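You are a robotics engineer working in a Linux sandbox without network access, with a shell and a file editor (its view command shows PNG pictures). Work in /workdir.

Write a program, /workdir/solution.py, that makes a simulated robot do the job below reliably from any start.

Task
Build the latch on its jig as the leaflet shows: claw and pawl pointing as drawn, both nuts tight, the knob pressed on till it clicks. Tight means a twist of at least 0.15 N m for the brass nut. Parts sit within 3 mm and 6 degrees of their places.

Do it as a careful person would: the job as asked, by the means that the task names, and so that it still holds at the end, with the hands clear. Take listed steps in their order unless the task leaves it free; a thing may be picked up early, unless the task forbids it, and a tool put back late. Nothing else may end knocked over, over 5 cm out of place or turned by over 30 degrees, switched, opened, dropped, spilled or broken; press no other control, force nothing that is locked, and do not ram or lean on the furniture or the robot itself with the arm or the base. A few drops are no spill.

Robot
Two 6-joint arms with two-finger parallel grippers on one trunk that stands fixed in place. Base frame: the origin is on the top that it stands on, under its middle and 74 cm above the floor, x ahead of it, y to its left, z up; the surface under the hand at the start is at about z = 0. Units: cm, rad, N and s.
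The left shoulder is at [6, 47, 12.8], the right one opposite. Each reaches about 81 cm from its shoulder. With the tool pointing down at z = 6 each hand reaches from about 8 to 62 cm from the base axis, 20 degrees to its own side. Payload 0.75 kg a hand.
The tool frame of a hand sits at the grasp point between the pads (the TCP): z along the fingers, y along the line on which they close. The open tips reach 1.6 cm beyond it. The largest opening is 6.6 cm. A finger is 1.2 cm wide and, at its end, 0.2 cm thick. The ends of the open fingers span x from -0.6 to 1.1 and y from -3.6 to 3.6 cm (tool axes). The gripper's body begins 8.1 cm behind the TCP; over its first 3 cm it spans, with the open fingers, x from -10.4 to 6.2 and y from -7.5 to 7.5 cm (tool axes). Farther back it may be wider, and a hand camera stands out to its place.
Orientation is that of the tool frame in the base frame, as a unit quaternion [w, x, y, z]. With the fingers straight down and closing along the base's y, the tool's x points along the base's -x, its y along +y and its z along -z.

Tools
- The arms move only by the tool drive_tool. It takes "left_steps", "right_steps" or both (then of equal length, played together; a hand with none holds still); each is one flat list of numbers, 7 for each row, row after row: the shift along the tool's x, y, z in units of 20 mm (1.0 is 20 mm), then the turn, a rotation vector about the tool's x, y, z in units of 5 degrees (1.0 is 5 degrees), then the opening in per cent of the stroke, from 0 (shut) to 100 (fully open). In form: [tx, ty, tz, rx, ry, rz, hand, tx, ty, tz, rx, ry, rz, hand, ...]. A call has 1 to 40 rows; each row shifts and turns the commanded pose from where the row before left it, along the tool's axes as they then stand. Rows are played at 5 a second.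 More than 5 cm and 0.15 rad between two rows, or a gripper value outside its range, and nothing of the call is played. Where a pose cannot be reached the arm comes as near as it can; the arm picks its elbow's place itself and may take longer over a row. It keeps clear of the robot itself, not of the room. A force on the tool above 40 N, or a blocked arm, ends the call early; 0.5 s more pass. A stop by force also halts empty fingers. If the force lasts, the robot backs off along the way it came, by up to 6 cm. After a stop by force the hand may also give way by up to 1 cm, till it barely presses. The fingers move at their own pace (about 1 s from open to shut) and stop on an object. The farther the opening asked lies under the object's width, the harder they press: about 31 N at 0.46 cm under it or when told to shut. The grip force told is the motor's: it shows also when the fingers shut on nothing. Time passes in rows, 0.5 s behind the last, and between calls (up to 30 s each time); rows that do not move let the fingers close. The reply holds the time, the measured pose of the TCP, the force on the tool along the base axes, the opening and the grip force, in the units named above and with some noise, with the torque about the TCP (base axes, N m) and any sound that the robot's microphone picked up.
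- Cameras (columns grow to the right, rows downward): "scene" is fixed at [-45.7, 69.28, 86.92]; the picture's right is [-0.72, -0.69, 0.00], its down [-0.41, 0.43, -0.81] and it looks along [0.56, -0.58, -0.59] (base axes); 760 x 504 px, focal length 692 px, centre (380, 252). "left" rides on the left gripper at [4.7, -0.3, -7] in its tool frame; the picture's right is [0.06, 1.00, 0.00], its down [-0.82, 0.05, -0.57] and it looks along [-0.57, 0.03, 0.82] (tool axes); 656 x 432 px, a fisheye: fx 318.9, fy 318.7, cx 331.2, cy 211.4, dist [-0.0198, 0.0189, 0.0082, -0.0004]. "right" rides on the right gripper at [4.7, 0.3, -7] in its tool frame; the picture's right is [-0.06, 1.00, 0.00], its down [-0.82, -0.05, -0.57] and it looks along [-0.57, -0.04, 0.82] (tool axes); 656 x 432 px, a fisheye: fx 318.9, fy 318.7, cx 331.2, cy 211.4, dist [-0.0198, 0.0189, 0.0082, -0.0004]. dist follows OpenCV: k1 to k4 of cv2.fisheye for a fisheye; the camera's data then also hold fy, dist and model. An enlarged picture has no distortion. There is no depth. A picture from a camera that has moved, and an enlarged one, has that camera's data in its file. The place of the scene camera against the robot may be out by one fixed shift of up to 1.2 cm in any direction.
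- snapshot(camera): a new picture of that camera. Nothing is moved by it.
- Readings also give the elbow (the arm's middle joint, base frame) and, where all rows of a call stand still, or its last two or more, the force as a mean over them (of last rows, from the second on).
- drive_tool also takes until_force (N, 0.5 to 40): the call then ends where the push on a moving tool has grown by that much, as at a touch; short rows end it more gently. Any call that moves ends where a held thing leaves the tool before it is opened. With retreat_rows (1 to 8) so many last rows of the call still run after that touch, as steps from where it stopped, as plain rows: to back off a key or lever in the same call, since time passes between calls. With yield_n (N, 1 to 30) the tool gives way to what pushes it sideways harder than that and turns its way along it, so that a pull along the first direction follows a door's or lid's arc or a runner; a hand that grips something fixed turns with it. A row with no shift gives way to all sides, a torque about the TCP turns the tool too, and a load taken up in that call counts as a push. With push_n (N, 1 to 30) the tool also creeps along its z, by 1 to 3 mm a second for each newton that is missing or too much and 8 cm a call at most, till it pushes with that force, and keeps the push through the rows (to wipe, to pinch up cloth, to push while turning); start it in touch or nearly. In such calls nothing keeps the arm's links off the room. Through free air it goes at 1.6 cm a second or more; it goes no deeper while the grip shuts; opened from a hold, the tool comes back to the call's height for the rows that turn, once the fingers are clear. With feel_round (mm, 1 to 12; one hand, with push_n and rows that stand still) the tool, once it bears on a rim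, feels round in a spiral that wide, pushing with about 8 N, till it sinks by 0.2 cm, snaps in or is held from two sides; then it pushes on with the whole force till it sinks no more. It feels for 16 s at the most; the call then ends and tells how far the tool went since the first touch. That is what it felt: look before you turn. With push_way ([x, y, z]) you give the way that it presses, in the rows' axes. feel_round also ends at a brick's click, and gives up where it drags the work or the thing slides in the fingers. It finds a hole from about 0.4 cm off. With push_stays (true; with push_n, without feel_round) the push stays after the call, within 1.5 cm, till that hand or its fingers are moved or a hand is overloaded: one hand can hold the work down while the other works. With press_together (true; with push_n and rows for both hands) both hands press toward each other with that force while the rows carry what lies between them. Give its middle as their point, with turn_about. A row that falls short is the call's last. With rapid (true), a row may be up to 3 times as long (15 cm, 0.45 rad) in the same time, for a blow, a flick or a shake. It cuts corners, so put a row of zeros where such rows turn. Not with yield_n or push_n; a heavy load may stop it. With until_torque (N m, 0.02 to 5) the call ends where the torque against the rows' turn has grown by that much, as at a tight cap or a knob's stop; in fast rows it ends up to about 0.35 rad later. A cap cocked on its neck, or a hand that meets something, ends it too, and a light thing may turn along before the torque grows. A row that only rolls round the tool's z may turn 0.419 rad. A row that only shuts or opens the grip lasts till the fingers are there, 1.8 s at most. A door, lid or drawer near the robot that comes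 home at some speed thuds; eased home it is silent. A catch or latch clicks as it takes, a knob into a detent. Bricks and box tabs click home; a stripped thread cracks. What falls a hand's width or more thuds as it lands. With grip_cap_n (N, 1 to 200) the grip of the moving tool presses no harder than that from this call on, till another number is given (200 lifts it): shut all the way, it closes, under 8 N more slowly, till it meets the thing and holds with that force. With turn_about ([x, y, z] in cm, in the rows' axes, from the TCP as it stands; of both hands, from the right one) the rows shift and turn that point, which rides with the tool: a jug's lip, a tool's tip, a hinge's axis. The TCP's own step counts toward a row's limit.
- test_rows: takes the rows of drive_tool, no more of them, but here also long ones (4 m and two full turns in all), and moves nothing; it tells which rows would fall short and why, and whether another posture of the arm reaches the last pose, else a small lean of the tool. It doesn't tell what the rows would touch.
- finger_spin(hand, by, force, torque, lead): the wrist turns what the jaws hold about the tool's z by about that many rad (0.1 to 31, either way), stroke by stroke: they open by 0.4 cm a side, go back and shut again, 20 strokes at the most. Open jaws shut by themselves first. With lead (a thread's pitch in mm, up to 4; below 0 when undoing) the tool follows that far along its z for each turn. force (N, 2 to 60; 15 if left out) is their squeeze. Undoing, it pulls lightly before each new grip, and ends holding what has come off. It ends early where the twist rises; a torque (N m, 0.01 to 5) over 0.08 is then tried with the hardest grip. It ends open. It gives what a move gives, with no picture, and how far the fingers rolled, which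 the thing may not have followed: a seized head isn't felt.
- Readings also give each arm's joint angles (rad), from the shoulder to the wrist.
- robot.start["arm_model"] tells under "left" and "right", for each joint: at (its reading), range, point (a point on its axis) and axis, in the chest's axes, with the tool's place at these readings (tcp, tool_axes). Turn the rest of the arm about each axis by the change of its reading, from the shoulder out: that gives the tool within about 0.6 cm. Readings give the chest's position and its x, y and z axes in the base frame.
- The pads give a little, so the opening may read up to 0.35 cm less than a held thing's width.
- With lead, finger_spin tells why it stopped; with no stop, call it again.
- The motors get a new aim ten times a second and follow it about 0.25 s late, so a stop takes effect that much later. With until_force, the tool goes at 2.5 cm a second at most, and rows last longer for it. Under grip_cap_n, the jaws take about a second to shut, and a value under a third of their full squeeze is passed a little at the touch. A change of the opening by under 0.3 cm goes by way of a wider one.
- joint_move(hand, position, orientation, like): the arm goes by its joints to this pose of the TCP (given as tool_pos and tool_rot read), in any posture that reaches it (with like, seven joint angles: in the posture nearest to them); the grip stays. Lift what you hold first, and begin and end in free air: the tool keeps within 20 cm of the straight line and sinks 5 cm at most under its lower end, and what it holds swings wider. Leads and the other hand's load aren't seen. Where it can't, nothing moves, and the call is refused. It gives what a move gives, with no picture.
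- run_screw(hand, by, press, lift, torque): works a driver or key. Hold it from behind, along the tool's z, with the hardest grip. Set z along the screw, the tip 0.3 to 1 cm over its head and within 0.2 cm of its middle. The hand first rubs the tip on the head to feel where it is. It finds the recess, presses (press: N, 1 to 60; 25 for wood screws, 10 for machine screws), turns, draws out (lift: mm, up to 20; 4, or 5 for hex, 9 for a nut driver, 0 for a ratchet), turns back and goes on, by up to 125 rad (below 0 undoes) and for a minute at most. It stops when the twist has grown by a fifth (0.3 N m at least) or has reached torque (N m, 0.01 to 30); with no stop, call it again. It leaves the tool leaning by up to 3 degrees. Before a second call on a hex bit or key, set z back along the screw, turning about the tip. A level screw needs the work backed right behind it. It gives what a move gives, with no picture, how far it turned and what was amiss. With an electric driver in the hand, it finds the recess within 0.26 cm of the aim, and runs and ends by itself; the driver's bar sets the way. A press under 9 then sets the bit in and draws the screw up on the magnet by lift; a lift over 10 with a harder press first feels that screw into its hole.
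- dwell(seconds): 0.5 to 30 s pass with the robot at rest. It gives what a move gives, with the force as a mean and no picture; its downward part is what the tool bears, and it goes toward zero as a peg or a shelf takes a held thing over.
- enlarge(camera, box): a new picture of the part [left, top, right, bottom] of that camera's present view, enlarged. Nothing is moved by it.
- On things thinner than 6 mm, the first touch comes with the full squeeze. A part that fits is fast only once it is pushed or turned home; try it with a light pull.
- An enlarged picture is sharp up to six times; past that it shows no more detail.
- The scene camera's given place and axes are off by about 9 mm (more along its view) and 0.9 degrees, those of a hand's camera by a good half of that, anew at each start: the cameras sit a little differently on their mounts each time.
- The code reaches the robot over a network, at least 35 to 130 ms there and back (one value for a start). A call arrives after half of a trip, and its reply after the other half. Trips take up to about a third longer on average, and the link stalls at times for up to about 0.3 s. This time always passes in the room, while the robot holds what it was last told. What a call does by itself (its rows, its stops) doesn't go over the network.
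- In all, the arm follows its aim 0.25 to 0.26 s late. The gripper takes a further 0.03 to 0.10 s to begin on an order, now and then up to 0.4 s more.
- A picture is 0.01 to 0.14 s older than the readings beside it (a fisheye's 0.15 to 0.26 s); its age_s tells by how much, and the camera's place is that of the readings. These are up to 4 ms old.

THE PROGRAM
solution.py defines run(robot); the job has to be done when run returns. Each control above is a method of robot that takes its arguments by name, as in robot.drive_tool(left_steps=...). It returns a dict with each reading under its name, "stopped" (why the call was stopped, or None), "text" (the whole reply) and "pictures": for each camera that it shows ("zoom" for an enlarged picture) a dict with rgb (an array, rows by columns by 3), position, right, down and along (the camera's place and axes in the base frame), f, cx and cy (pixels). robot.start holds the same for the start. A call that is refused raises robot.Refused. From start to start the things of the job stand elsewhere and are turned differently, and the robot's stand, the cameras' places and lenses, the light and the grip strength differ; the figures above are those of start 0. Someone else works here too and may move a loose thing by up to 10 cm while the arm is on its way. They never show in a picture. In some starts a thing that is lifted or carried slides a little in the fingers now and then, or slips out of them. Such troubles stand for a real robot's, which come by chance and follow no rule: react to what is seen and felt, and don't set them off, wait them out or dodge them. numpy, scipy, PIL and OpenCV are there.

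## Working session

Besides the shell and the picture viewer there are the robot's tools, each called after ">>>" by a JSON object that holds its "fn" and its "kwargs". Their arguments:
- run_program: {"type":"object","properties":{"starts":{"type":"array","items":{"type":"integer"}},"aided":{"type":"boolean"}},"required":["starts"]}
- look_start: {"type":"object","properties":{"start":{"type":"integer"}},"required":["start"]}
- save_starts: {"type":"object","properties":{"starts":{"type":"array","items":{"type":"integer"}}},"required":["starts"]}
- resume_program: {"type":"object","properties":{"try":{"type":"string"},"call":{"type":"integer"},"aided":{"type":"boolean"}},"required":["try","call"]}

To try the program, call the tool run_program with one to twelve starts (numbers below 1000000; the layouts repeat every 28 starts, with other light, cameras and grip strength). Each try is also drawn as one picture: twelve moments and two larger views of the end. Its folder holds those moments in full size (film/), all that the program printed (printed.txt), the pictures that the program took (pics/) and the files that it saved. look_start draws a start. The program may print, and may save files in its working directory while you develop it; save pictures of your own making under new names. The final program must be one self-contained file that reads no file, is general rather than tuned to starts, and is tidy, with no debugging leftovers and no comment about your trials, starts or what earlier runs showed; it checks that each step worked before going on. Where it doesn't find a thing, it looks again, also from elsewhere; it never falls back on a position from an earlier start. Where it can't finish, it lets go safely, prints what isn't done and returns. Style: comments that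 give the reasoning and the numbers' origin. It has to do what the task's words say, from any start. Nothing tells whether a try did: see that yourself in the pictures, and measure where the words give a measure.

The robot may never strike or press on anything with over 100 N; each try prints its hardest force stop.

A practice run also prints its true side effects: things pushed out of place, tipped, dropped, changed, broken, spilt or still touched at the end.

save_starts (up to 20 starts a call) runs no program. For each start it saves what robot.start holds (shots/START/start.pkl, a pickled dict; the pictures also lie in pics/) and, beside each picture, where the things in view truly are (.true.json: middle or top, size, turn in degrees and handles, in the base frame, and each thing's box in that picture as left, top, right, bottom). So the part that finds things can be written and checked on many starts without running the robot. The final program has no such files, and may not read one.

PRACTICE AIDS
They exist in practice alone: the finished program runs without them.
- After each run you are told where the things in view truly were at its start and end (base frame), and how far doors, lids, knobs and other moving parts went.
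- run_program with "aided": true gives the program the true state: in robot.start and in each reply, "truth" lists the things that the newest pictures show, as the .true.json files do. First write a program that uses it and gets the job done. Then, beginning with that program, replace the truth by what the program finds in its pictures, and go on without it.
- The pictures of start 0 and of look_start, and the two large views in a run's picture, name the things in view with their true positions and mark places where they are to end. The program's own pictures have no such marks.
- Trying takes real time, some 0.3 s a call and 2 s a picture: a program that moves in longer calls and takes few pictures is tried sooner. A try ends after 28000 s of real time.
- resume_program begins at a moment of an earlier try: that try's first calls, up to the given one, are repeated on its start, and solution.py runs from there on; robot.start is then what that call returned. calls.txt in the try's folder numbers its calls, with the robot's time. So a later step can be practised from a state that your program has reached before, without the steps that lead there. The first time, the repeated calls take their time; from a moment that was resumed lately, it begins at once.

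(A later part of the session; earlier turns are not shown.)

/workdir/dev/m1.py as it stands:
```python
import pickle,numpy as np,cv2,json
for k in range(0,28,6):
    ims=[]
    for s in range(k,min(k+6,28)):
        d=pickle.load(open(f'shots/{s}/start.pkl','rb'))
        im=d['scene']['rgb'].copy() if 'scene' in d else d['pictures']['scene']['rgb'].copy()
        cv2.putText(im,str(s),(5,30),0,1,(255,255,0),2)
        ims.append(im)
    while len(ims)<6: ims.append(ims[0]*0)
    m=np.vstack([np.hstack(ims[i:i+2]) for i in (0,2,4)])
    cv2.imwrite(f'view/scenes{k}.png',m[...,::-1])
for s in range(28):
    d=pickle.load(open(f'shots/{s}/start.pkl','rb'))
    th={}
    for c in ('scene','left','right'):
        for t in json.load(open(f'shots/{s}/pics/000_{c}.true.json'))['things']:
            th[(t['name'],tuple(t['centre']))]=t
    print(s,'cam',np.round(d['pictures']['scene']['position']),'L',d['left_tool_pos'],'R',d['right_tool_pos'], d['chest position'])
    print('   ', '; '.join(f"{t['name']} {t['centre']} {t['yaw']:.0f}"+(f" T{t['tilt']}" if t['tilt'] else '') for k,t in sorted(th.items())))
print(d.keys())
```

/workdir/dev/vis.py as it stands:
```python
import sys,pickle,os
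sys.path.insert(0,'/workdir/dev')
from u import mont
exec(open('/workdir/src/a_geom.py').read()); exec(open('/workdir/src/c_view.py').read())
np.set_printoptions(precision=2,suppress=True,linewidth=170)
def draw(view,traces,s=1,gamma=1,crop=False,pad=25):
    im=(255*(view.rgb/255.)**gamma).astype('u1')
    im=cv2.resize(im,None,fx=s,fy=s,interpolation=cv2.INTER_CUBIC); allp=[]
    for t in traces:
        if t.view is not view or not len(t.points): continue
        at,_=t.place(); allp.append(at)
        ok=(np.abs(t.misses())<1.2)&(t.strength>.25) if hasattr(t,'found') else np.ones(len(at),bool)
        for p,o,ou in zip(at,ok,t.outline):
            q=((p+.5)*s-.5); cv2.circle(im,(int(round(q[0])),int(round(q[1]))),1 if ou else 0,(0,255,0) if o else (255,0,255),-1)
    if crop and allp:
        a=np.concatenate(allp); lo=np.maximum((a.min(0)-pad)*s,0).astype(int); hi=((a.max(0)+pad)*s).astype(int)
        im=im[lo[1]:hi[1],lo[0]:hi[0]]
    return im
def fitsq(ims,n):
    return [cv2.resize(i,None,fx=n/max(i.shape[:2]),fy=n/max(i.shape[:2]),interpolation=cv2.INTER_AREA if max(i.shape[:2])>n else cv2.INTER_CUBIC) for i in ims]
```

View /workdir/start0/pics/000_scene.png

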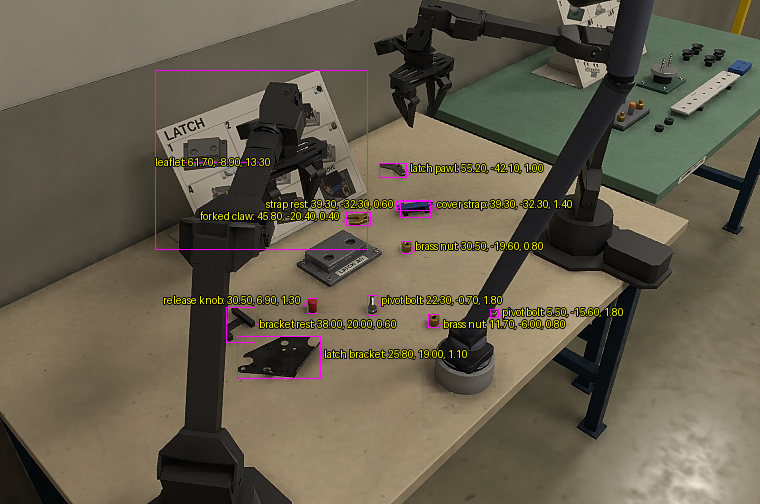

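```bash
cd /workdir; python3 dev/m1.py | sed -e 's/latch //g; s/pivot //g; s/brass //g; s/release //g; s/forked //g; s/cover //g' | cut -c1-620
```

```text
0 cam [-46.  69.  87.] L [34.67, 6.54, 21.77] R [35.17, -28.51, 26.9] [0.0, -0.0, 12.8]
    bracket rest [38.0, 20.0, 0.6] -90; nut [11.7, -6.0, 0.8] 22; nut [30.5, -19.6, 0.8] -53; strap [39.3, -32.3, 1.4] -122; claw [45.8, -20.4, 0.4] 140; bracket [25.8, 19.0, 1.1] 108; pawl [55.2, -42.1, 1.0] 31; leaflet [61.7, -8.9, 13.3] -90; bolt [5.5, -15.6, 1.8] -75; bolt [22.3, -0.7, 1.8] -101; knob [30.5, 6.9, 1.3] 43; strap rest [39.3, -32.3, 0.6] -122
1 cam [-13.   4. 136.] L [32.5, 13.65, 21.84] R [33.05, -12.2, 21.88] [0.0, 0.02, 12.82]
    bracket rest [35.0, 25.1, 0.6] -64; nut [20.4, -36.7, 0.8] -14; nut [27.7, 11.3, 0.8] -60; strap [36.4, -25.1, 1.4] -102; claw [45.7, -23.6, 0.4] 145; bracket [30.5, 33.9, 1.1] -171; pawl [29.2, -14.5, 1.0] 56; leaflet [61.0, -4.9, 13.3] -91; bolt [18.9, 1.9, 1.8] 74; bolt [41.3, -15.9, 1.8] 2; knob [49.2, -30.1, 1.3] 106; strap rest [36.4, -25.1, 0.6] -102
2 cam [ 9. 78. 63.] L [37.29, 18.72, 21.91] R [33.46, -10.99, 21.87] [0.02, 0.01, 12.81]
    bracket rest [35.2, 21.2, 0.6] -73; nut [37.0, -5.8, 0.8] 167; nut [44.9, -4.3, 0.8] 179; strap [44.4, -23.2, 1.4] -91; claw [25.1, 4.3, 0.4] -99; bracket [36.8, 29.7, 1.7] -7 T7; pawl [29.8, -16.9, 1.0] -9; leaflet [59.6, 6.8, 13.3] -90; bolt [15.1, 15.8, 1.8] 108; bolt [20.4, 12.3, 1.8] -38; knob [38.3, -11.8, 1.3] -146; strap rest [44.4, -23.2, 0.6] -91
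3 cam [  7. -12.  99.] L [28.84, 0.89, 21.77] R [34.15, -45.37, 26.97] [0.0, -0.01, 12.79]
    bracket rest [23.7, 5.9, 0.6] -78; nut [31.9, 9.6, 0.8] 32; nut [47.9, -36.0, 0.8] -68; strap [38.9, -31.7, 1.4] -73; claw [16.6, -36.9, 0.4] -96; bracket [15.6, 1.7, 1.4] -52 T6; pawl [27.7, -34.6, 1.0] 99; leaflet [57.1, -9.4, 13.3] -88; bolt [20.7, -26.0, 1.8] -74; bolt [42.1, -22.7, 1.8] -16; knob [26.9, -26.7, 1.3] -166; strap rest [38.9, -31.7, 0.6] -73
4 cam [-20.  36.  91.] L [36.59, 20.04, 21.87] R [33.1, -12.1, 26.3] [-0.0, -0.0, 12.79]
    bracket rest [32.5, 30.1, 0.6] -108; nut [10.1, 9.7, 0.8] -78; nut [45.3, -17.6, 0.8] 67; strap [32.3, -30.8, 1.4] -67; claw [47.7, -32.6, 0.4] 172; bracket [35.3, 29.9, 2.3] 170; pawl [36.1, -41.4, 1.0] 138; leaflet [62.4, -2.0, 13.3] -90; bolt [35.7, -13.7, 1.8] -112; bolt [36.8, 14.4, 1.8] 59; knob [43.5, 8.7, 1.3] 101; strap rest [32.3, -30.8, 0.6] -67
5 cam [ -3. -20. 128.] L [36.65, 19.88, 21.91] R [27.64, -8.21, 27.11] [0.0, -0.0, 12.8]
    bracket rest [38.0, 30.0, 0.6] -90; nut [41.1, 15.2, 0.8] -69; nut [42.0, -8.7, 0.8] -142; strap [44.8, -18.9, 1.4] -113; claw [23.4, -19.5, 0.4] -131; bracket [28.5, 0.5, 1.6] -33 T6; pawl [34.9, -30.4, 1.0] 42; leaflet [61.5, 4.3, 13.3] -93; bolt [20.5, 22.7, 1.8] 49; bolt [39.0, 20.2, 1.8] -95; knob [26.7, 21.9, 1.3] -32; strap rest [44.8, -18.9, 0.6] -113
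6 cam [-26.  68.  81.] L [39.57, 47.07, 20.33] R [28.54, -30.65, 34.16] [-0.01, 0.0, 12.8]
    bracket rest [16.5, 15.2, 0.6] -60; nut [5.3, -17.5, 0.8] 114; nut [30.9, -0.4, 0.8] 172; strap [22.9, -37.7, 1.4] -92; claw [20.0, -49.7, 0.4] -22; bracket [19.9, 9.2, 1.8] -116 T7; pawl [24.2, -21.1, 1.0] -175; leaflet [47.4, -7.0, 13.3] -90; bolt [10.2, -4.2, 1.8] -18; bolt [32.2, -6.9, 1.8] -62; knob [8.4, -13.2, 1.3] 112; strap rest [22.9, -37.7, 0.6] -92
7 cam [-15.  49.  62.] L [34.85, 4.9, 21.77] R [34.27, -32.87, 26.03] [0.01, 0.0, 12.79]
    bracket rest [30.9, 17.7, 0.6] -91; nut [19.3, -16.5, 0.8] 171; nut [42.1, 4.8, 0.8] -164; strap [40.3, -22.4, 1.4] -99; claw [28.8, -29.4, 0.4] -172; bracket [21.3, 10.9, 1.1] -50; pawl [44.5, -44.4, 1.0] -70; leaflet [61.1, -7.4, 13.3] -86; bolt [34.8, 3.8, 1.8] 23; bolt [46.3, -10.6, 1.8] -155; knob [45.9, -22.3, 1.3] -175; strap rest [40.3, -22.4, 0.6] -99
8 cam [ -1.  -7. 109.] L [28.84, 0.38, 21.71] R [29.27, -29.83, 30.4] [-0.01, 0.01, 12.79]
    bracket rest [32.3, 27.6, 0.6] -54; nut [24.3, -29.2, 0.8] 20; nut [25.0, -37.7, 0.8] -98; strap [40.8, -26.5, 1.4] -125; claw [25.9, -20.2, 0.4] 89; bracket [22.9, 27.6, 1.6] -105 T5; pawl [38.6, -44.7, 1.0] 130; leaflet [53.1, 3.7, 13.3] -93; bolt [20.7, 1.8, 1.8] 160; bolt [29.9, 12.2, 1.8] -69; knob [37.1, 5.8, 1.3] -100; strap rest [40.8, -26.5, 0.6] -125
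9 cam [ -8. -42.  83.] L [39.12, 25.88, 21.93] R [35.12, -3.72, 21.71] [0.02, -0.0, 12.8]
    bracket rest [14.8, 24.2, 0.6] -65; nut [15.8, -27.1, 0.8] -159; nut [17.6, 7.2, 0.8] -131; strap [29.7, -15.4, 1.4] -99; claw [37.3, 11.2, 0.4] 45; bracket [18.9, 23.2, 2.3] -91 T15; pawl [15.5, -11.5, 1.0] 173; leaflet [52.5, 4.7, 13.3] -90; bolt [9.8, 4.8, 1.8] -102; bolt [29.7, 20.2, 1.8] -67; knob [13.7, -1.3, 1.3] 115; strap rest [29.7, -15.4, 0.6] -99
10 cam [-43.  45.  99.] L [35.0, 4.05, 21.7] R [35.53, -34.66, 30.18] [0.01, -0.01, 12.81]
    bracket rest [23.4, 17.7, 0.6] -99; nut [18.7, -12.3, 0.8] -25; nut [23.9, -17.7, 0.8] -100; strap [39.5, -36.6, 1.4] -72; claw [20.2, -2.2, 0.4] 99; bracket [26.9, 12.3, 2.0] 149 T9; pawl [32.4, -22.2, 1.0] 22; leaflet [54.9, -15.3, 13.3] -87; bolt [11.4, -0.9, 1.8] -14; bolt [41.4, -0.7, 1.8] -99; knob [26.3, -31.5, 1.3] 131; strap rest [39.5, -36.6, 0.6] -72
11 cam [-32. 103. 134.] L [28.83, 0.89, 21.73] R [33.18, -25.35, 21.99] [-0.01, 0.02, 12.79]
    bracket rest [29.6, 26.1, 0.6] -66; nut [18.3, -1.5, 0.8] 64; nut [19.8, -11.1, 0.8] 97; strap [44.7, -34.8, 1.4] -112; claw [44.4, -47.2, 0.4] 150; bracket [22.0, 23.6, 1.6] -26 T8; pawl [23.5, -45.6, 1.0] -6; leaflet [56.2, -3.1, 13.3] -91; bolt [12.7, -10.2, 1.8] -31; bolt [39.1, 10.2, 1.8] -111; knob [31.6, -29.9, 1.3] -91; strap rest [44.7, -34.8, 0.6] -112
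12 cam [-11.  64.  79.] L [39.62, 46.94, 25.51] R [27.51, -40.7, 26.12] [0.01, -0.0, 12.82]
    nut [12.8, -13.4, 0.8] -171; nut [36.3, 4.7, 0.8] 56; strap [31.9, -28.5, 1.4] -115; claw [12.3, -30.0, 0.4] 16; bracket [30.4, 14.6, 1.1] -170; pawl [25.2, -53.5, 1.0] 161; leaflet [57.4, -16.5, 13.3] -91; bolt [21.9, -20.5, 1.8] 95; bolt [24.2, -35.0, 1.8] -175; knob [18.5, -26.5, 1.3] -65; strap rest [31.9, -28.5, 0.6] -115
13 cam [-29. -73. 105.] L [35.45, 22.03, 24.11] R [34.2, -8.65, 21.83] [0.0, -0.02, 12.8]
    bracket rest [35.8, 34.1, 0.6] -87; nut [16.8, -34.1, 0.8] 75; nut [41.0, 15.4, 0.8] -15; strap [30.7, -20.0, 1.4] -64; claw [39.5, -27.4, 0.4] -78; bracket [38.3, 36.1, 2.3] 141; pawl [25.7, -2.1, 1.0] -158; leaflet [61.0, 7.4, 13.3] -90; bolt [26.3, 4.9, 1.8] 58; bolt [26.9, 10.8, 1.8] -156; knob [30.5, 19.6, 1.3] 177; strap rest [30.7, -20.0, 0.6] -64
14 cam [-28. -59.  63.] L [27.46, 8.83, 27.52] R [30.0, -18.61, 26.88] [-0.0, 0.03, 12.81]
    bracket rest [33.0, 30.0, 0.6] -90; nut [39.6, -14.7, 0.8] -90; nut [41.9, -35.3, 0.8] 131; strap [32.0, -12.4, 1.4] -70; claw [20.4, 3.2, 0.4] 73; bracket [18.7, 7.9, 1.5] -147 T7; pawl [19.7, -32.2, 1.0] 141; leaflet [57.4, 3.0, 13.3] -90; bolt [30.0, 17.5, 1.8] -167; bolt [41.6, 8.1, 1.8] 70; knob [7.3, -4.9, 1.3] -95; strap rest [32.0, -12.4, 0.6] -70
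15 cam [-26. -63. 114.] L [34.15, 8.51, 21.8] R [31.81, -15.21, 21.92] [0.02, 0.0, 12.8]
    bracket rest [44.1, 24.6, 0.6] -113; nut [4.9, 11.4, 0.8] 12; nut [10.2, -26.5, 0.8] -33; strap [32.1, -30.9, 1.4] -57; claw [16.0, 0.3, 0.4] -75; bracket [42.3, 28.3, 2.3] -102; pawl [24.0, -16.9, 1.0] -173; leaflet [55.1, -8.0, 13.3] -89; bolt [25.6, -10.1, 1.8] 158; bolt [34.3, -19.7, 1.8] -55; knob [18.2, -26.9, 1.3] -164; strap rest [32.1, -30.9, 0.6] -57
16 cam [-27.  51.  59.] L [33.85, 9.84, 25.94] R [31.39, -16.14, 28.57] [-0.0, -0.01, 12.79]
    bracket rest [38.3, 20.8, 0.6] -78; nut [33.3, -18.3, 0.8] -80; nut [40.2, -31.6, 0.8] -48; strap [45.7, -25.0, 1.4] -87; claw [21.2, -27.5, 0.4] 119; bracket [31.2, 17.1, 1.1] 103; pawl [35.4, -10.8, 1.0] 45; leaflet [56.7, 2.6, 13.3] -88; bolt [17.3, -8.9, 1.8] 110; bolt [41.7, -2.6, 1.8] 74; knob [21.1, -2.7, 1.3] -23; strap rest [45.7, -25.0, 0.6] -87
17 cam [-36. -51.  65.] L [34.08, 9.0, 21.85] R [28.47, -20.95, 29.95] [-0.01, 0.01, 12.8]
    bracket rest [33.0, 30.0, 0.6] -90; nut [22.1, 6.4, 0.8] 159; nut [37.4, -29.9, 0.8] -176; strap [28.9, -14.3, 1.4] -78; claw [31.7, 17.8, 0.4] 145; bracket [15.9, 25.5, 1.1] 113; pawl [5.8, -22.9, 1.0] -91; leaflet [57.4, 1.5, 13.3] -89; bolt [11.0, -6.7, 1.8] -78; bolt [17.1, -8.9, 1.8] 75; knob [25.9, 13.6, 1.3] -3; strap rest [28.9, -14.3, 0.6] -78
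18 cam [  3. -82.  66.] L [31.81, 15.25, 21.88] R [26.6, -11.07, 27.52] [0.01, -0.0, 12.79]
    bracket rest [33.0, 25.0, 0.6] -90; nut [20.1, -22.3, 0.8] -99; nut [42.9, 1.0, 0.8] 57; strap [40.5, -17.1, 1.4] -52; claw [50.2, -35.1, 0.4] 82; bracket [17.6, 18.7, 1.1] -178; pawl [11.7, -14.6, 1.0] 13; leaflet [57.4, -2.0, 13.3] -90; bolt [22.1, 3.6, 1.8] 150; bolt [43.6, 12.8, 1.8] 171; knob [25.5, -17.8, 1.3] 129; strap rest [40.5, -17.1, 0.6] -52
19 cam [  3.  15. 100.] L [34.57, 6.72, 21.74] R [30.19, -18.31, 27.33] [-0.0, -0.01, 12.8]
    bracket rest [33.2, 21.1, 0.6] -117; nut [24.8, 9.2, 0.8] 150; nut [41.8, -20.2, 0.8] 164; strap [37.6, -27.5, 1.4] -72; claw [20.9, 3.3, 0.4] 176; bracket [23.9, 24.5, 1.6] -4 T5; pawl [22.9, -10.0, 1.0] 81; leaflet [56.6, 6.1, 13.3] -92; bolt [13.8, 2.1, 1.8] 82; bolt [41.9, -11.0, 1.8] -107; knob [19.0, -29.0, 1.3] -105; strap rest [37.6, -27.5, 0.6] -72
20 cam [-23.  60.  85.] L [39.53, 46.94, 20.31] R [29.5, -43.41, 32.22] [0.0, 0.01, 12.82]
    nut [17.1, -17.8, 0.8] -101; nut [17.6, -31.8, 0.8] 31; strap [33.8, -32.2, 1.4] -95; claw [36.3, -13.2, 0.4] 132; bracket [16.9, -1.6, 1.8] -23 T10; pawl [46.7, -42.1, 1.0] -134; leaflet [51.2, -11.6, 13.3] -89; bolt [28.9, -24.8, 1.8] 164; bolt [34.7, 1.9, 1.8] -73; knob [5.5, -15.4, 1.3] 89; strap rest [33.8, -32.2, 0.6] -95
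21 cam [-19.  51.  92.] L [39.56, 46.95, 24.1] R [36.91, -43.72, 24.67] [-0.0, 0.0, 12.8]
    nut [11.5, -13.4, 0.8] -66; nut [27.2, -38.9, 0.8] 144; strap [38.4, -39.6, 1.4] -73; claw [36.6, -26.2, 0.4] 96; bracket [31.0, 11.3, 1.7] -112 T8; pawl [19.7, -31.1, 1.0] -142; leaflet [53.3, -13.9, 13.3] -92; bolt [11.7, 0.7, 1.8] 119; bolt [48.5, 15.7, 1.8] 159; knob [32.2, -36.6, 1.3] -33; strap rest [38.4, -39.6, 0.6] -73
22 cam [ 16. -71.  61.] L [31.75, 15.46, 28.45] R [33.34, -11.5, 23.89] [0.01, -0.0, 12.8]
    bracket rest [40.1, 30.1, 0.6] -115; nut [13.2, -7.4, 0.8] -112; nut [22.6, 3.4, 0.8] -53; strap [34.4, -23.9, 1.4] -62; claw [50.1, -21.6, 0.4] -9; bracket [36.6, 23.8, 1.7] 35 T8; pawl [36.7, -9.9, 1.0] -77; leaflet [60.3, 5.2, 13.3] -86; bolt [24.0, 15.1, 1.8] -162; bolt [45.9, 10.8, 1.8] -172; knob [49.2, -27.5, 1.3] -94; strap rest [34.4, -23.9, 0.6] -62
23 cam [-15.  41.  83.] L [32.15, 14.55, 25.46] R [30.43, -17.93, 26.32] [-0.0, -0.02, 12.81]
    bracket rest [27.2, 22.3, 0.6] -117; nut [27.7, -10.5, 0.8] 124; nut [31.7, 7.5, 0.8] 142; strap [37.5, -37.3, 1.4] -115; claw [39.3, -21.4, 0.4] -140; bracket [28.2, 25.9, 2.1] -133 T11; pawl [28.3, -19.9, 1.0] 110; leaflet [56.9, -7.2, 13.3] -91; bolt [21.6, -16.0, 1.8] -20; bolt [24.9, 6.3, 1.8] 50; knob [15.4, -22.5, 1.3] 10; strap rest [37.5, -37.3, 0.6] -115
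24 cam [-3. 96. 85.] L [33.43, 11.16, 21.85] R [29.84, -18.77, 27.79] [-0.01, -0.0, 12.81]
    bracket rest [43.5, 18.6, 0.6] -72; nut [23.8, -38.7, 0.8] 40; nut [27.3, 2.7, 0.8] -137; strap [38.7, -12.6, 1.4] -67; claw [46.5, 8.9, 0.4] 108; bracket [39.3, 26.4, 1.1] 70; pawl [25.1, -22.5, 1.0] -146; leaflet [61.5, 6.7, 13.3] -92; bolt [9.8, 6.4, 1.8] -52; bolt [23.7, 20.0, 1.8] 102; knob [8.2, -8.9, 1.3] 97; strap rest [38.7, -12.6, 0.6] -67
25 cam [ -8. -22.  99.] L [33.65, 10.41, 21.83] R [31.39, -16.13, 21.96] [0.0, 0.0, 12.8]
    bracket rest [28.1, 16.5, 0.6] -83; nut [39.1, -26.8, 0.8] 110; nut [47.6, 3.5, 0.8] 153; strap [45.1, -36.4, 1.4] -74; claw [42.5, -20.8, 0.4] -135; bracket [30.0, 19.3, 2.3] 139; pawl [18.3, -21.9, 1.0] -148; leaflet [62.4, -7.0, 13.3] -90; bolt [29.2, 1.3, 1.8] -17; bolt [41.1, 7.7, 1.8] 64; knob [51.2, -31.6, 1.3] 156; strap rest [45.1, -36.4, 0.6] -74
26 cam [-28.  51.  78.] L [34.31, 35.39, 28.8] R [28.78, -2.28, 21.79] [-0.01, -0.0, 12.79]
    bracket rest [28.3, 30.4, 0.6] -80; nut [8.9, -12.2, 0.8] -54; nut [32.9, 19.2, 0.8] -44; strap [34.8, -22.0, 1.4] -96; claw [26.9, -21.3, 0.4] 151; bracket [21.7, 23.3, 1.1] 22; pawl [24.2, -11.8, 1.0] 28; leaflet [51.8, -2.1, 13.3] -89; bolt [6.3, 18.9, 1.8] -36; bolt [38.1, 7.9, 1.8] -142; knob [14.3, -8.8, 1.3] 23; strap rest [34.8, -22.0, 0.6] -96
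27 cam [-12. -83.  65.] L [28.74, 1.28, 21.75] R [30.3, -34.81, 25.39] [0.0, -0.01, 12.8]
    bracket rest [38.0, 20.0, 0.6] -90; nut [22.4, -23.2, 0.8] 104; nut [24.9, -0.1, 0.8] 3; strap [43.1, -31.0, 1.4] -83; claw [38.7, -54.3, 0.4] -69; bracket [40.2, 9.1, 1.1] 158; pawl [29.7, -38.0, 1.0] -103; leaflet [62.7, -9.3, 13.3] -90; bolt [24.3, -16.3, 1.8] -2; bolt [32.2, -20.0, 1.8] 133; knob [45.4, -20.0, 1.3] -75; strap rest [43.1, -31.0, 0.6] -83
dict_keys(['stopped', 'text', 'clock', 'left_tool_pos', 'left_tool_rot', 'left_wrist_force', 'left_torque', 'left_opening', 'left_gripper_force', 'left_joint angles', 'left_elbow', 'right_tool_pos', 'right_tool_rot', 'right_wrist_force', 'right_torque', 'right_opening', 'right_gripper_force', 'right_joint angles', 'right_elbow', 'chest position', 'chest axes', 'pictures', 'arm_model'])
```

View /workdir/view/cal0.png

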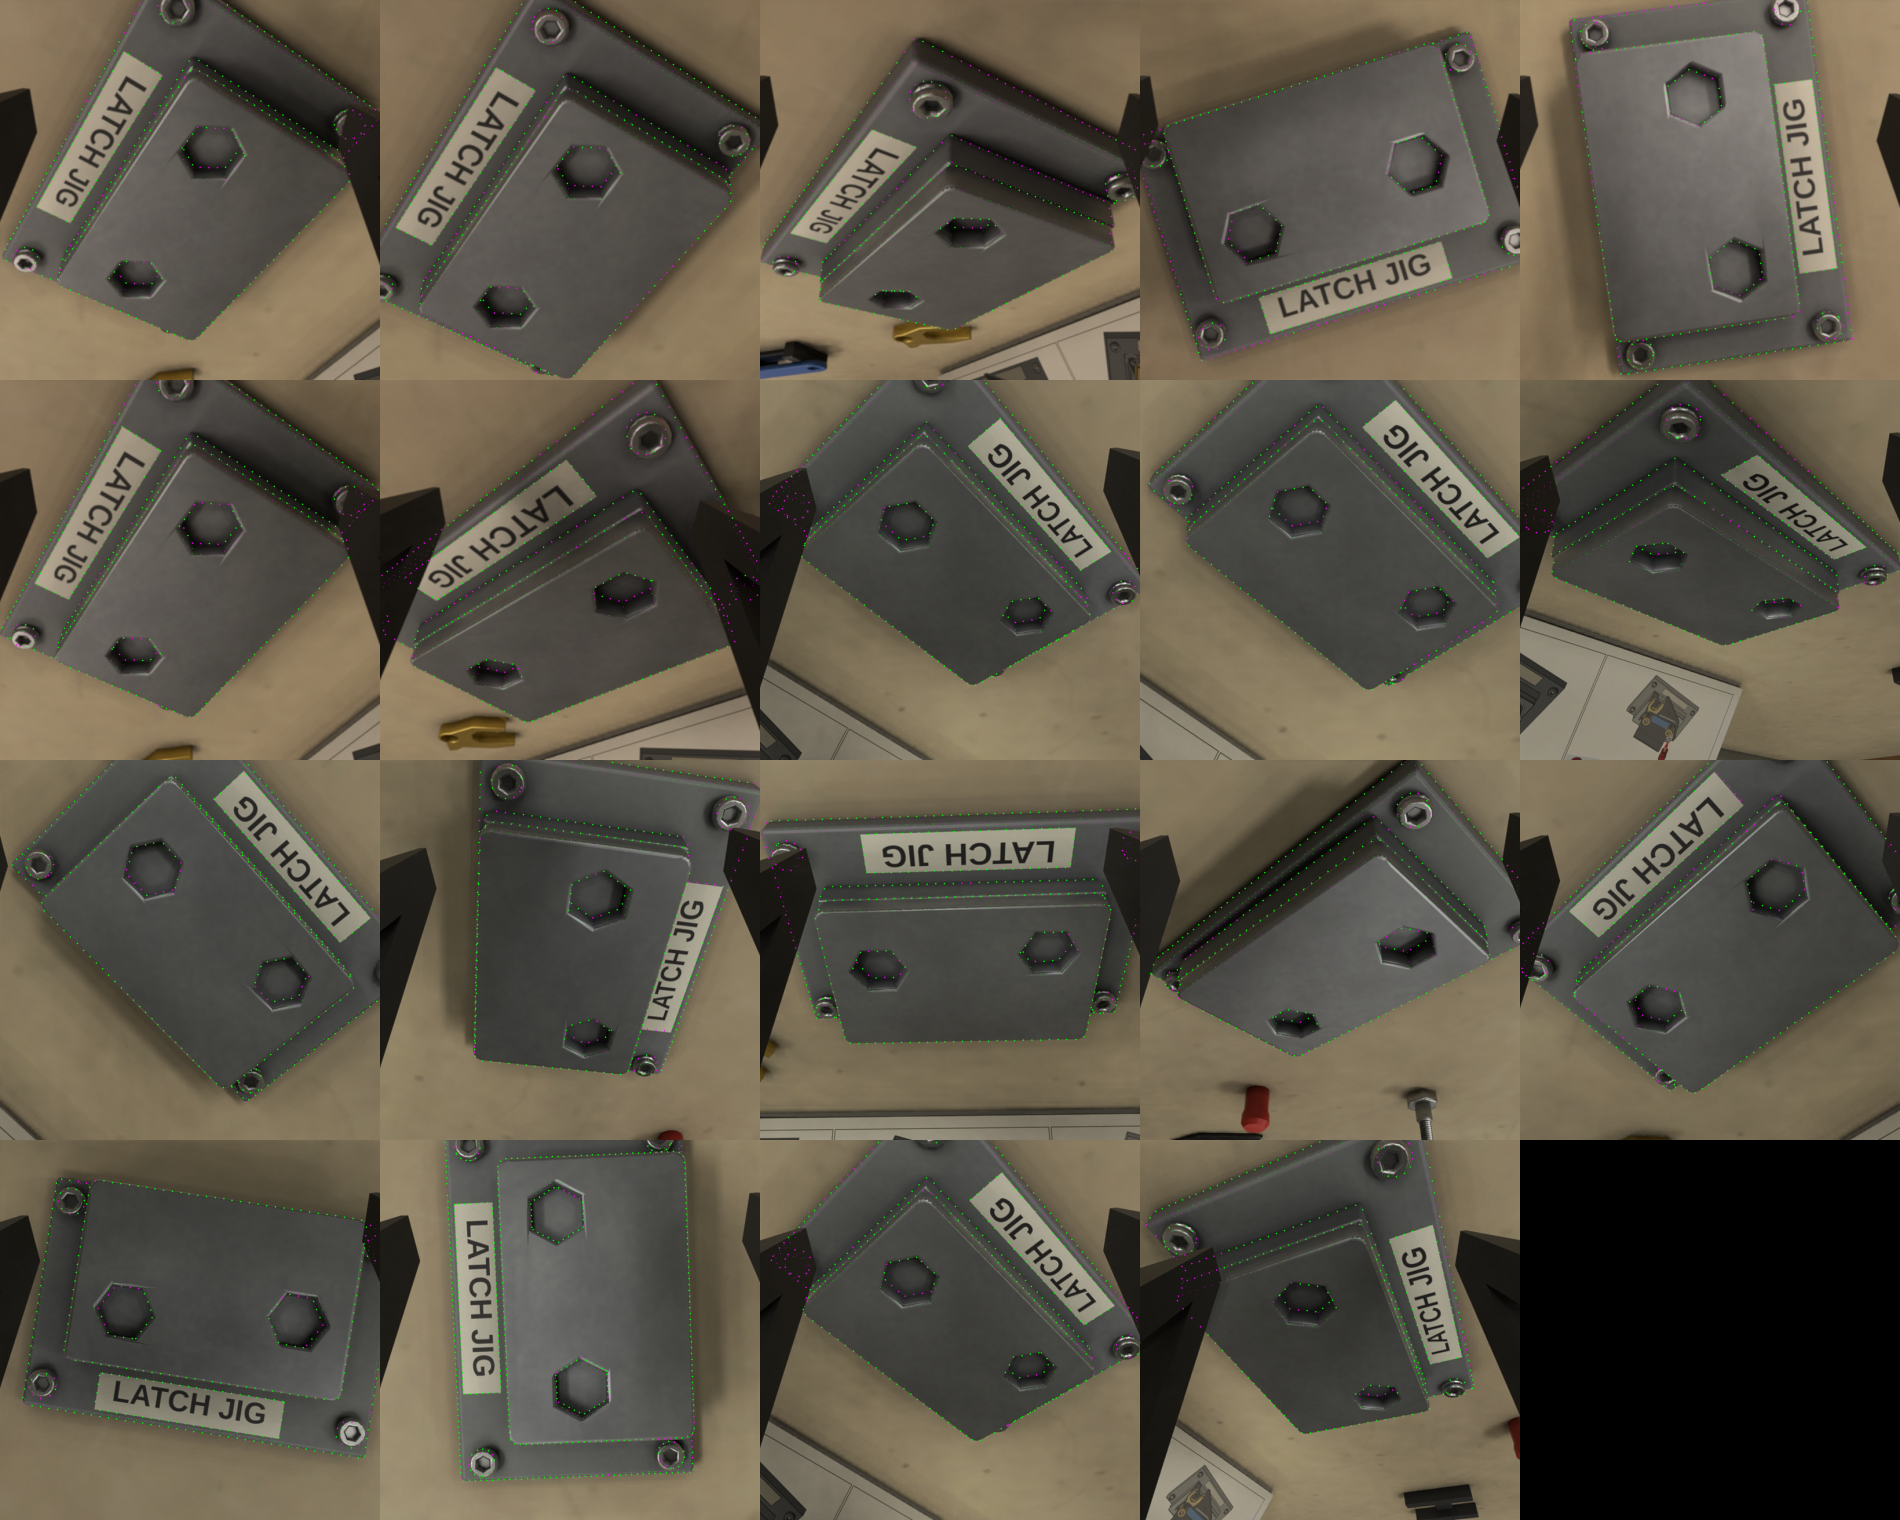

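```bash
cd /workdir; cat dev/exp2.py; echo -----; cat dev/ba5.py | head -80; echo ----; cat dev/f3.py | head -60; head -30 runs/008_start0/calls.txt; cat runs/008_start0/pics/003_zoom.json; cat shots/0/pics/000_left.true.json | head -50
```

```text
import pickle
def rd(r,h):
    w,x,y,z=r[h+'_tool_rot']; return pose(np.array(r[h+'_tool_pos'])*10,Rotation.from_quat([x,y,z,w]).as_matrix())
def qq(r,h): return np.array(r[h+'_joint angles'])[JOINTS]
def slim(r): return {k:v for k,v in r.items() if k not in('pictures','text','truth')}
def look_pose(target,dist,yaw,pitch):
    T=turn('z',yaw)@turn('y',pitch)@DOWN; R=T[:3,:3]
    return pose(np.array(target)-dist*R@np.array([-.57,0,.82])-R@np.array([47,0,-70]),R)
def run(robot):
    K={h:Chain(robot.start,h) for h in('left','right')}; st={'r':robot.start}; log=[]; fine=[]
    def jm(h,T):
        x,y,z,w=Rotation.from_matrix(T[:3,:3]).as_quat()
        az=np.arctan2(*(T[:2,3]-K[h].shoulder[:2])[::-1]); q0=np.array([az*(1 if h=='right' else -1),.2,1.3,0,1.6,0])
        q0[5]=np.radians(wrap(np.degrees(az)-yaw_of(T@inv(DOWN))))*(1 if h=='right' else -1)
        q=K[h].solve(T,q0)
        if q is None: print('noik',h); return False
        try: st['r']=robot.joint_move(hand=h,position=(T[:3,3]/10).tolist(),orientation=[float(v) for v in(w,x,y,z)],like=[float(v) for v in np.insert(q,2,0)])
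        except robot.Refused as e: print('ref',h,e); return False
        st['r']=robot.dwell(seconds=.5); return True
    def shot(tag,h,w):
        z=robot.enlarge(camera=h,box=[331-w//2,211-w//2,331+w//2,211+w//2])['pictures']['zoom']; log.append((tag,h,z,slim(st['r']))); return z
    def drive(h,ds,g=100):
        R=rd(st['r'],h)[:3,:3]; rows=[]
        for d in ds: d=np.r_[d,np.zeros(6-len(d))]; rows+=list(R.T@d[:3]/20)+list(np.degrees(R.T@d[3:])/5)+[g]
        st['r']=robot.drive_tool(**{h+'_steps':[float(v) for v in rows]})
    park={'left':shift(280,400,250)@DOWN,'right':shift(280,-400,250)@DOWN}
    jm('right',park['right'])
    lf=[t for t in robot.start['truth'] if t['name']=='leaflet'][0]['centre']
    c=np.array([lf[0]*10-230,lf[1]*10,15])
    jm('left',look_pose(c,330,0,15)); v=View(shot('find','left',330))
    best=(-1,)
    for yw in range(-102,-77,4):
        n=Node(shift(c[0],c[1],-5)@turn('z',yw),SHAPES['jig']); d,m=slide(v,[n],150)
        if m>best[0]: best=(m,move_by_pixels(v,n,d,n.T[:3,3]))
    n.T=best[1]; t=fit([(v,n)],[Belief(n,10,3)]); print('jig',best[0],n.T[:3,3],yaw_of(n.T),t[0].support()); J=n.T
    c=J[:3,3]+[0,0,20]
    for h,o in(('left','right'),('right','left')):
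        jm(o,park[o]); s=1 if h=='right' else -1
        az=np.degrees(np.arctan2(*(c[:2]-K[h].shoulder[:2])[::-1]))
        for dy,pitch,dist in((0,0,200),(0,0,300),(0,-25,220),(0,20,260),(50,0,200),(-50,0,200),(90*s,-15,220),(-90*s,10,220),(140*s,35,220),(-140*s,35,220),(0,0,200),(20,-12,170)):
            if jm(h,look_pose(c,dist,az+dy,pitch)): shot('jig',h,int(np.clip(48000/dist,150,300)))
        jm(h,pose(c+[0,0,230]-80*unit(np.r_[c[:2]-K[h].shoulder[:2],0]))@turn('z',az)@DOWN)
        for g in(100,60,25):
            drive(h,[[0,0,0]]*3,g); shot('fing',h,300 if g>50 else 200)
        drive(h,[[0,0,0]]*3)
        # fine positioning
        site=pose(c+[0,-s*34,75]-20*unit(np.r_[c[:2]-K[h].shoulder[:2],0]))@turn('z',az)@DOWN
        if not jm(h,site): continue
        rng=np.random.default_rng(1); T0=rd(st['r'],h)
        for mode in('p','updown','dither'):
            for k in range(3):
                goal=T0[:3,3]+rng.uniform(-4,4,3)
                for it in range(6):
                    e=goal-rd(st['r'],h)[:3,3]
                    if mode=='p': drive(h,[e*.8])
                    elif mode=='updown': drive(h,[e+[0,0,12],[0,0,0],[0,0,-4],[0,0,-4],[0,0,-4]])
                    else: drive(h,[e+[3,0,5],[-3,3,-10],[-2,-3,9],[2,-2,-7],[1,2,5],[-1,0,-2]])
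                    fine.append((h,mode,k,it,rd(st['r'],h)[:3,3]-goal,qq(st['r'],h)))
        p0=rd(st['r'],h)[:3,3]
        for it in range(14):
            drive(h,[[0,0,-1.5]]); fine.append((h,'down',0,it,rd(st['r'],h)[:3,3]-p0,qq(st['r'],h)))
        for it in range(3):
            drive(h,[[0,0,7]]*3+[[0,0,0]]); fine.append((h,'up',0,it,rd(st['r'],h)[:3,3]-p0,qq(st['r'],h)))
            drive(h,[[0,0,-3]]*7); fine.append((h,'dn',0,it,rd(st['r'],h)[:3,3]-p0,qq(st['r'],h)))
        drive(h,[[0,0,30]]*3)
    pickle.dump((slim(robot.start),J,log,fine),open('cal.pkl','wb'))
-----
from vis import *
from scipy.optimize import least_squares
exec(open('src/b_shapes.py').read()); exec(open('src/d0_chain.py').read())
def ba2(build,P,sig,views,poses,prior=(1,.4),reaches=(6,6,4,4,3,3,2.5,2.5),show=None):
    keys=list(P); shp=[np.shape(P[k]) for k in keys]
    x0=np.concatenate([np.ravel(P[k]) for k in keys]).astype(float)
    s=np.concatenate([np.ravel(np.broadcast_to(sig.get(k,1.),sh)) for k,sh in zip(keys,shp)]).astype(float)
    def un(x):
        o={};i=0
        for k,sh in zip(keys,shp):
            n=int(np.prod(sh)); o[k]=x[i:i+n].reshape(sh) if sh else x[i]; i+=n
        return o
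    x=x0.copy(); nodes=[Node(T) for T in poses]; n0=len(x)
    for r in reaches:
        shape=build(**un(x)); dE=np.array([(build(**un(x+1e-3*e)).edges-shape.edges)/1e-3 for e in np.eye(n0)])
        N=n0+6*len(views); H=np.zeros((N,N)); g=np.zeros(N); traces=[]; sc=max(.4*r,.8)
        for j,(v,n) in enumerate(zip(views,nodes)):
            n.shape=shape; t=Trace(v,n,spacing=4,most=1500); t.search(r); traces.append(t); v.blurred={}
            m=t.misses(); S=t.slopes(); d=dE[:,t.index,0]*(1-t.part[:,None])+dE[:,t.index,1]*t.part[:,None]
            J=np.c_[(d*S[None,:,:3]).sum(2).T,S]; idx=np.r_[np.arange(n0),n0+6*j+np.arange(6)]
            w=t.weight*t.strength/(1+(m/sc)**2)**2/(2*sc)**2
            H[np.ix_(idx,idx)]+=J.T@(J*w[:,None]); g[idx]+=J.T@(m*w)
            b=Belief(n,*prior,T=poses[j]); k=slice(n0+6*j,n0+6*j+6); H[k,k]+=b.root.T@b.root; g[k]+=b.root.T@b.misses()
        H[np.arange(n0),np.arange(n0)]+=1/s**2; g[:n0]+=(x-x0)/s**2
        C=np.linalg.inv(H); d=-C@g; x+=d[:n0]
        for j,n in enumerate(nodes): n.T=n.T@untwist(d[n0+6*j:n0+6*j+6])
    print('support',np.percentile([t.support() for t in traces],[10,50,90]))
    o=un(x); e=un(np.sqrt(np.diag(C))[:n0])
    for k in keys: print(k,np.round(o[k],2).tolist(),'+-%.2f'%np.max(e[k]))
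    D=np.array([twist(inv(T)@n.T) for T,n in zip(poses,nodes)])*[1,1,1,57.3,57.3,57.3]; print('mean',D.mean(0),'sd',D.std(0))
    if show: mont(fitsq([draw(views[i],traces,2,.6,True) for i in show],900),'view/a.png',2)
    return o
if __name__=='__main__':
    out=pickle.load(open('dev/cal_fit.pkl','rb')); views=[]; poses=[]
    for s in (0,3,4,9,11):
        st,J,log,fine=pickle.load(open(f'runs/008_start{s}/cal.pkl','rb')); Z=[e for e in log if e[0]=='jig']
        for h in('left','right'):
            A=[(d,z) for d,z in zip(out[s],Z) if d[0]==h]; D=[d for d,z in A if d[4]>.755]
            if len(D)<6: continue
            K=Chain(st,h); J0=D[0][2]@D[0][1]; q=lambda d: np.array(d[3][h+'_joint angles'])[JOINTS]
            W=[np.linalg.cholesky(np.linalg.inv(d[5]+np.diag([.1,.1,.1,.001,.001,.001])**2)).T for d in D]
            sig=np.r_[[50]*3,[.2]*3,[.01,.01,.01,.04,.04,.04],[6]*3,[.007]*3]
            def cam(x,d): return inv(J0@untwist(x[:6]))@K.forward(q(d)+x[6:12])[0]@inv(K.forward(q(d))[0])@d[2]@untwist(x[12:18])
            def res(x): return np.r_[np.concatenate([w@twist(cam(x,d)@d[1]) for d,w in zip(D,W)]),x/sig]
            x=least_squares(res,np.zeros(18),x_scale=sig,loss='soft_l1').x
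            for d,z in A: views.append(View(z[2],cam(x,d))); poses.append(np.eye(4))
    def rr(x0,x1,y0,y1,r): return np.concatenate([circle(x,y,r,12,a)[:4] for x,y,a in ((x1-r,y0+r,-90),(x1-r,y1-r,0),(x0+r,y1-r,90),(x0+r,y0+r,180))])
    def jig(base,bh,bb,top,tr,H,h1,tb,mid,mb,piv,R,ch,lab,sc,sr,sh,z0):
        s=plate(box(*base),z0,bh,bb); s.weight[s.edges[:,:,2].max(1)<3]*=.3
        s+=plate(box(*mid),bh,h1,mb).trusted(.4)
        o=rr(*top,tr); s+=loft([o,o,inset(o,tb)],[h1,H-tb,H],.5)
        for k in(-1,1): s+=loft([circle(k*piv[0],k*piv[1],r,6)[::-1] for r in(R,R,R+ch*1.155)],[h1,H-ch,H],.5)
        s+=plate(box(*lab),bh,bh+.01,0,crease=1)
        for x in sc[:2]:
            for y in sc[2:]: s+=turned([(sr,bh),(sr,sh-.6),(sr-.6,sh)],x,y,16).trusted(.3)
        return s
    P=dict(base=(-74.8,74.8,-49.7,49.7),bh=10.6,bb=1.1,top=(-54.9,54.9,-25.4,46),tr=3.6,H=30.6,h1=22,tb=.6,mid=(-54.9,54.9,-25.4,46),mb=.5,piv=(33.95,3.5),R=11.4,ch=.7,lab=(-43.1,37.25,-46.85,-30.8),sc=(-66.15,66.15,-40.05,40.05),sr=5.2,sh=15.4,z0=0)
    print(len(views)); ba2(jig,P,dict(),views,poses,(.5,.15),(9,6,6,4,4,3,3,2.5,2.5),show=(45,52,58,62))
----
from ba import *
from scipy.optimize import least_squares
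exec(open('src/b_shapes.py').read()); exec(open('src/d0_chain.py').read())
def rd(r,h):
    w,x,y,z=r[h+'_tool_rot']; return pose(np.array(r[h+'_tool_pos'])*10,Rotation.from_quat([x,y,z,w]).as_matrix())
out=pickle.load(open('dev/cal_fit.pkl','rb'))
items=[]
for e in L2[33:37]:
    r=e[4]; items.append([View(e[3]),rd(r,'right'),r['right_opening']*10,(15,4),None])
for s in (0,3,4,9,11):
    st,J,log,fine=pickle.load(open(f'runs/008_start{s}/cal.pkl','rb'))
    for h in('left','right'):
        D=[d for d in out[s] if d[0]==h and d[4]>.72]
        if len(D)<7: continue
        K=Chain(st,h); Q=[np.array(d[3][h+'_joint angles'])[JOINTS] for d in D]
        F=[K.forward(q)[0] for q in Q]; J0=D[0][2]@D[0][1]
        W=[np.linalg.cholesky(np.linalg.inv(d[5]+np.diag([.1,.1,.1,.001,.001,.001])**2)).T for d in D]
        sig=np.r_[[50]*3,[.2]*3,[.01,.01,.01,.04,.04,.04],[6]*3,[.007]*3]
        def res(x): return np.r_[np.concatenate([w@twist(inv(J0@untwist(x[:6]))@K.forward(q+x[6:12])[0]@inv(f)@d[2]@untwist(x[12:18])@d[1]) for q,f,d,w in zip(Q,F,D,W)]),x/sig]
        x=least_squares(res,np.zeros(18),x_scale=sig).x
        for tag,hh,z,r in log:
            if tag=='fing' and hh==h:
                v=View(z); v.T=inv(rd(r,h))@v.told@untwist(x[12:]); items.append([v,np.eye(4),r[h+'_opening']*10,(1.5,.5),(s,h)])
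def build(x,o):
    # tip x0,x1,y0,y1 ; mid x0,x1,y0,y1 ; tip z
    f=loft([box(x[4],x[5],o/2+x[6],o/2+x[7]),box(x[0],x[1],o/2+x[2],o/2+x[3])],[-26,x[8]],crease=.5)
    f.weight[f.edges[:,:,2].max(1)<-25]=0
    g=loft([box(x[4],x[5],-o/2-x[7],-o/2-x[6]),box(x[0],x[1],-o/2-x[3],-o/2-x[2])],[-26,x[8]],crease=.5)
    g.weight[g.edges[:,:,2].max(1)<-25]=0
    return f+g
def rear(o):
    s=None
    for k in(1,-1):
        f=loft([box(x0,x1,*sorted([k*(o/2+y0),k*(o/2+y1)])) for x0,x1,y0,y1 in[(-18,24,7.5,28),(-25,32,7,28),(-24.5,36,6.5,28),(-22,33,5.7,26),(-20,25,5,23),(-17,21,4.2,20)]],[-62,-56,-48,-41,-35,-26.5])
        s=f if s is None else s+f
    return s
x0=np.array([-1.5,6.8,0,1.,-16.5,21,4.1,19.5,15.5]); x=x0.copy(); s=np.array([2,2,1,1,3,3,2,3,2.])
nodes=[]
for v,T,o,sg,key in items:
    n=Node(T,build(x,o)); nodes.append(n)
    if key is None: init(v,n,reach=60); fit([(v,n)],[Belief(n,10,3)],reach=12)
for it,r in enumerate([24,17,12,12,9,9,6,6,4,4,3,3,2.5,2.5]):
    N=9+6*len(items); H=np.zeros((N,N)); g=np.zeros(N); traces=[]; sc=max(.4*r,.8)
    for j,((v,T,o,sg,key),n) in enumerate(zip(items,nodes)):
        n.shape=build(x,o); dE=np.array([(build(x+1e-3*e,o).edges-n.shape.edges)/1e-3 for e in np.eye(9)])
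        t=Trace(v,n,[Node(n.T,rear(o))],spacing=4,most=2000); t.search(r if key else min(r,9)); traces.append(t)
        m=t.misses(); S=t.slopes(); d=dE[:,t.index,0]*(1-t.part[:,None])+dE[:,t.index,1]*t.part[:,None]
        J=np.zeros((len(m),N)); J[:,:9]=(d*S[None,:,:3]).sum(2).T; k=slice(9+6*j,15+6*j); J[:,k]=S
        w=t.weight*t.strength/(1+(m/sc)**2)**2/(2*sc)**2; H+=J.T@(J*w[:,None]); g+=J.T@(m*w)
        b=Belief(n,*sg,T=T); H[k,k]+=b.root.T@b.root; g[k]+=b.root.T@b.misses()
    H[np.arange(9),np.arange(9)]+=1/s**2; g[:9]+=(x-x0)/s**2
    C=np.linalg.inv(H); d=-C@g; x+=d[:9]
    for j,n in enumerate(nodes): n.T=n.T@untwist(d[9+6*j:15+6*j])
print(x,np.sqrt(np.diag(C))[:9])
for (v,T,o,sg,key),n,t in zip(items,nodes,traces): d=twist(inv(T)@n.T); print(key,o,'%.2f'%t.support(),d[:3],np.degrees(d[3:]))
ims=[]
for i in (0,1,2,3,4,5,6,10,11,12,13,15):
    v=items[i][0]; n=nodes[i]; t2=Trace(v,Node(n.T,rear(items[i][2])),[n]); ims.append(draw(v,[traces[i],t2],2,.5,True))
mont(fitsq(ims,470),'view/a.png',4)
1 1.3 s joint_move
2 2.4 s dwell
3 2.5 s enlarge
4 3.6 s joint_move
5 4.7 s dwell
6 6.2 s joint_move
7 7.3 s dwell
8 7.3 s enlarge
9 8.5 s joint_move
10 9.6 s dwell
11 9.7 s enlarge
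12 11.6 s joint_move
13 12.7 s dwell
14 12.8 s enlarge
15 15.4 s joint_move
16 16.5 s dwell
17 16.6 s enlarge
18 20.7 s joint_move
19 21.8 s dwell
20 21.9 s enlarge
21 24.3 s joint_move
22 25.4 s dwell
23 25.5 s enlarge
24 26.9 s joint_move
25 28.0 s dwell
26 28.1 s enlarge
27 29.3 s drive_tool
28 29.4 s enlarge
29 31.0 s drive_tool
30 31.1 s enlarge
{"position": [30.0, 6.17, 28.85], "right": [-0.0577, 0.9983, 0.0125], "down": [0.8201, 0.0402, 0.5708], "along": [0.5692, 0.0432, -0.8211], "f": 513.0, "cx": 328.4, "cy": 328.7, "age_s": 0.201}{"time_s": 0.0, "things": [{"name": "latch bracket", "centre": [25.8, 19.0, 1.1], "size": [12.5, 11.3, 2.1], "yaw": 108.0, "tilt": 0, "foot_top_z": [0.0, 2.1], "box": [385, -91, 547, 57]}, {"name": "pivot bolt", "centre": [5.5, -15.6, 1.8], "size": [2.2, 1.9, 3.7], "yaw": -75.0, "tilt": 0, "foot_top_z": [0.0, 3.7]}, {"name": "pivot bolt", "centre": [22.3, -0.7, 1.8], "size": [2.2, 1.9, 3.7], "yaw": -101.0, "tilt": 0, "foot_top_z": [0.0, 3.7], "box": [220, -76, 257, -44]}, {"name": "forked claw", "centre": [45.8, -20.4, 0.4], "size": [3.9, 5.1, 0.8], "yaw": 140.0, "tilt": 0, "foot_top_z": [0.0, 0.8], "box": [82, 167, 113, 189]}, {"name": "latch pawl", "centre": [55.2, -42.1, 1.0], "size": [7.2, 4.8, 2.0], "yaw": 31.0, "tilt": 0, "foot_top_z": [0.0, 2.0]}, {"name": "cover strap", "centre": [39.3, -32.3, 1.4], "size": [8.7, 1.9, 0.4], "yaw": -122.0, "tilt": 0, "foot_top_z": [1.2, 1.6], "box": [-5, 118, 47, 172]}, {"name": "brass nut", "centre": [30.5, -19.6, 0.8], "size": [2.0, 2.0, 1.6], "yaw": -53.0, "tilt": 0, "foot_top_z": [0.0, 1.6], "box": [57, 44, 87, 74]}, {"name": "brass nut", "centre": [11.7, -6.0, 0.8], "size": [2.0, 2.0, 1.6], "yaw": 22.0, "tilt": 0, "foot_top_z": [0.0, 1.6]}, {"name": "release knob", "centre": [30.5, 6.9, 1.3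], "size": [1.8, 1.8, 2.6], "yaw": 43.0, "tilt": 0, "foot_top_z": [0.0, 2.6], "box": [318, 16, 341, 38]}, {"name": "bracket rest", "centre": [38.0, 20.0, 0.6], "size": [6.0, 6.0, 1.2], "yaw": -90.0, "tilt": 0, "foot_top_z": [0.0, 1.2], "box": [424, 83, 501, 151]}, {"name": "strap rest", "centre": [39.3, -32.3, 0.6], "size": [6.0, 4.0, 1.2], "yaw": -122.0, "tilt": 0, "foot_top_z": [0.0, 1.2], "box": [2, 113, 46, 172]}, {"name": "leaflet", "centre": [61.7, -8.9, 13.3], "size": [42.0, 19.3, 26.5], "yaw": -90.0, "tilt": 0, "foot_top_z": [0.0, 26.5], "box": [37, 224, 394, 507]}]}
```

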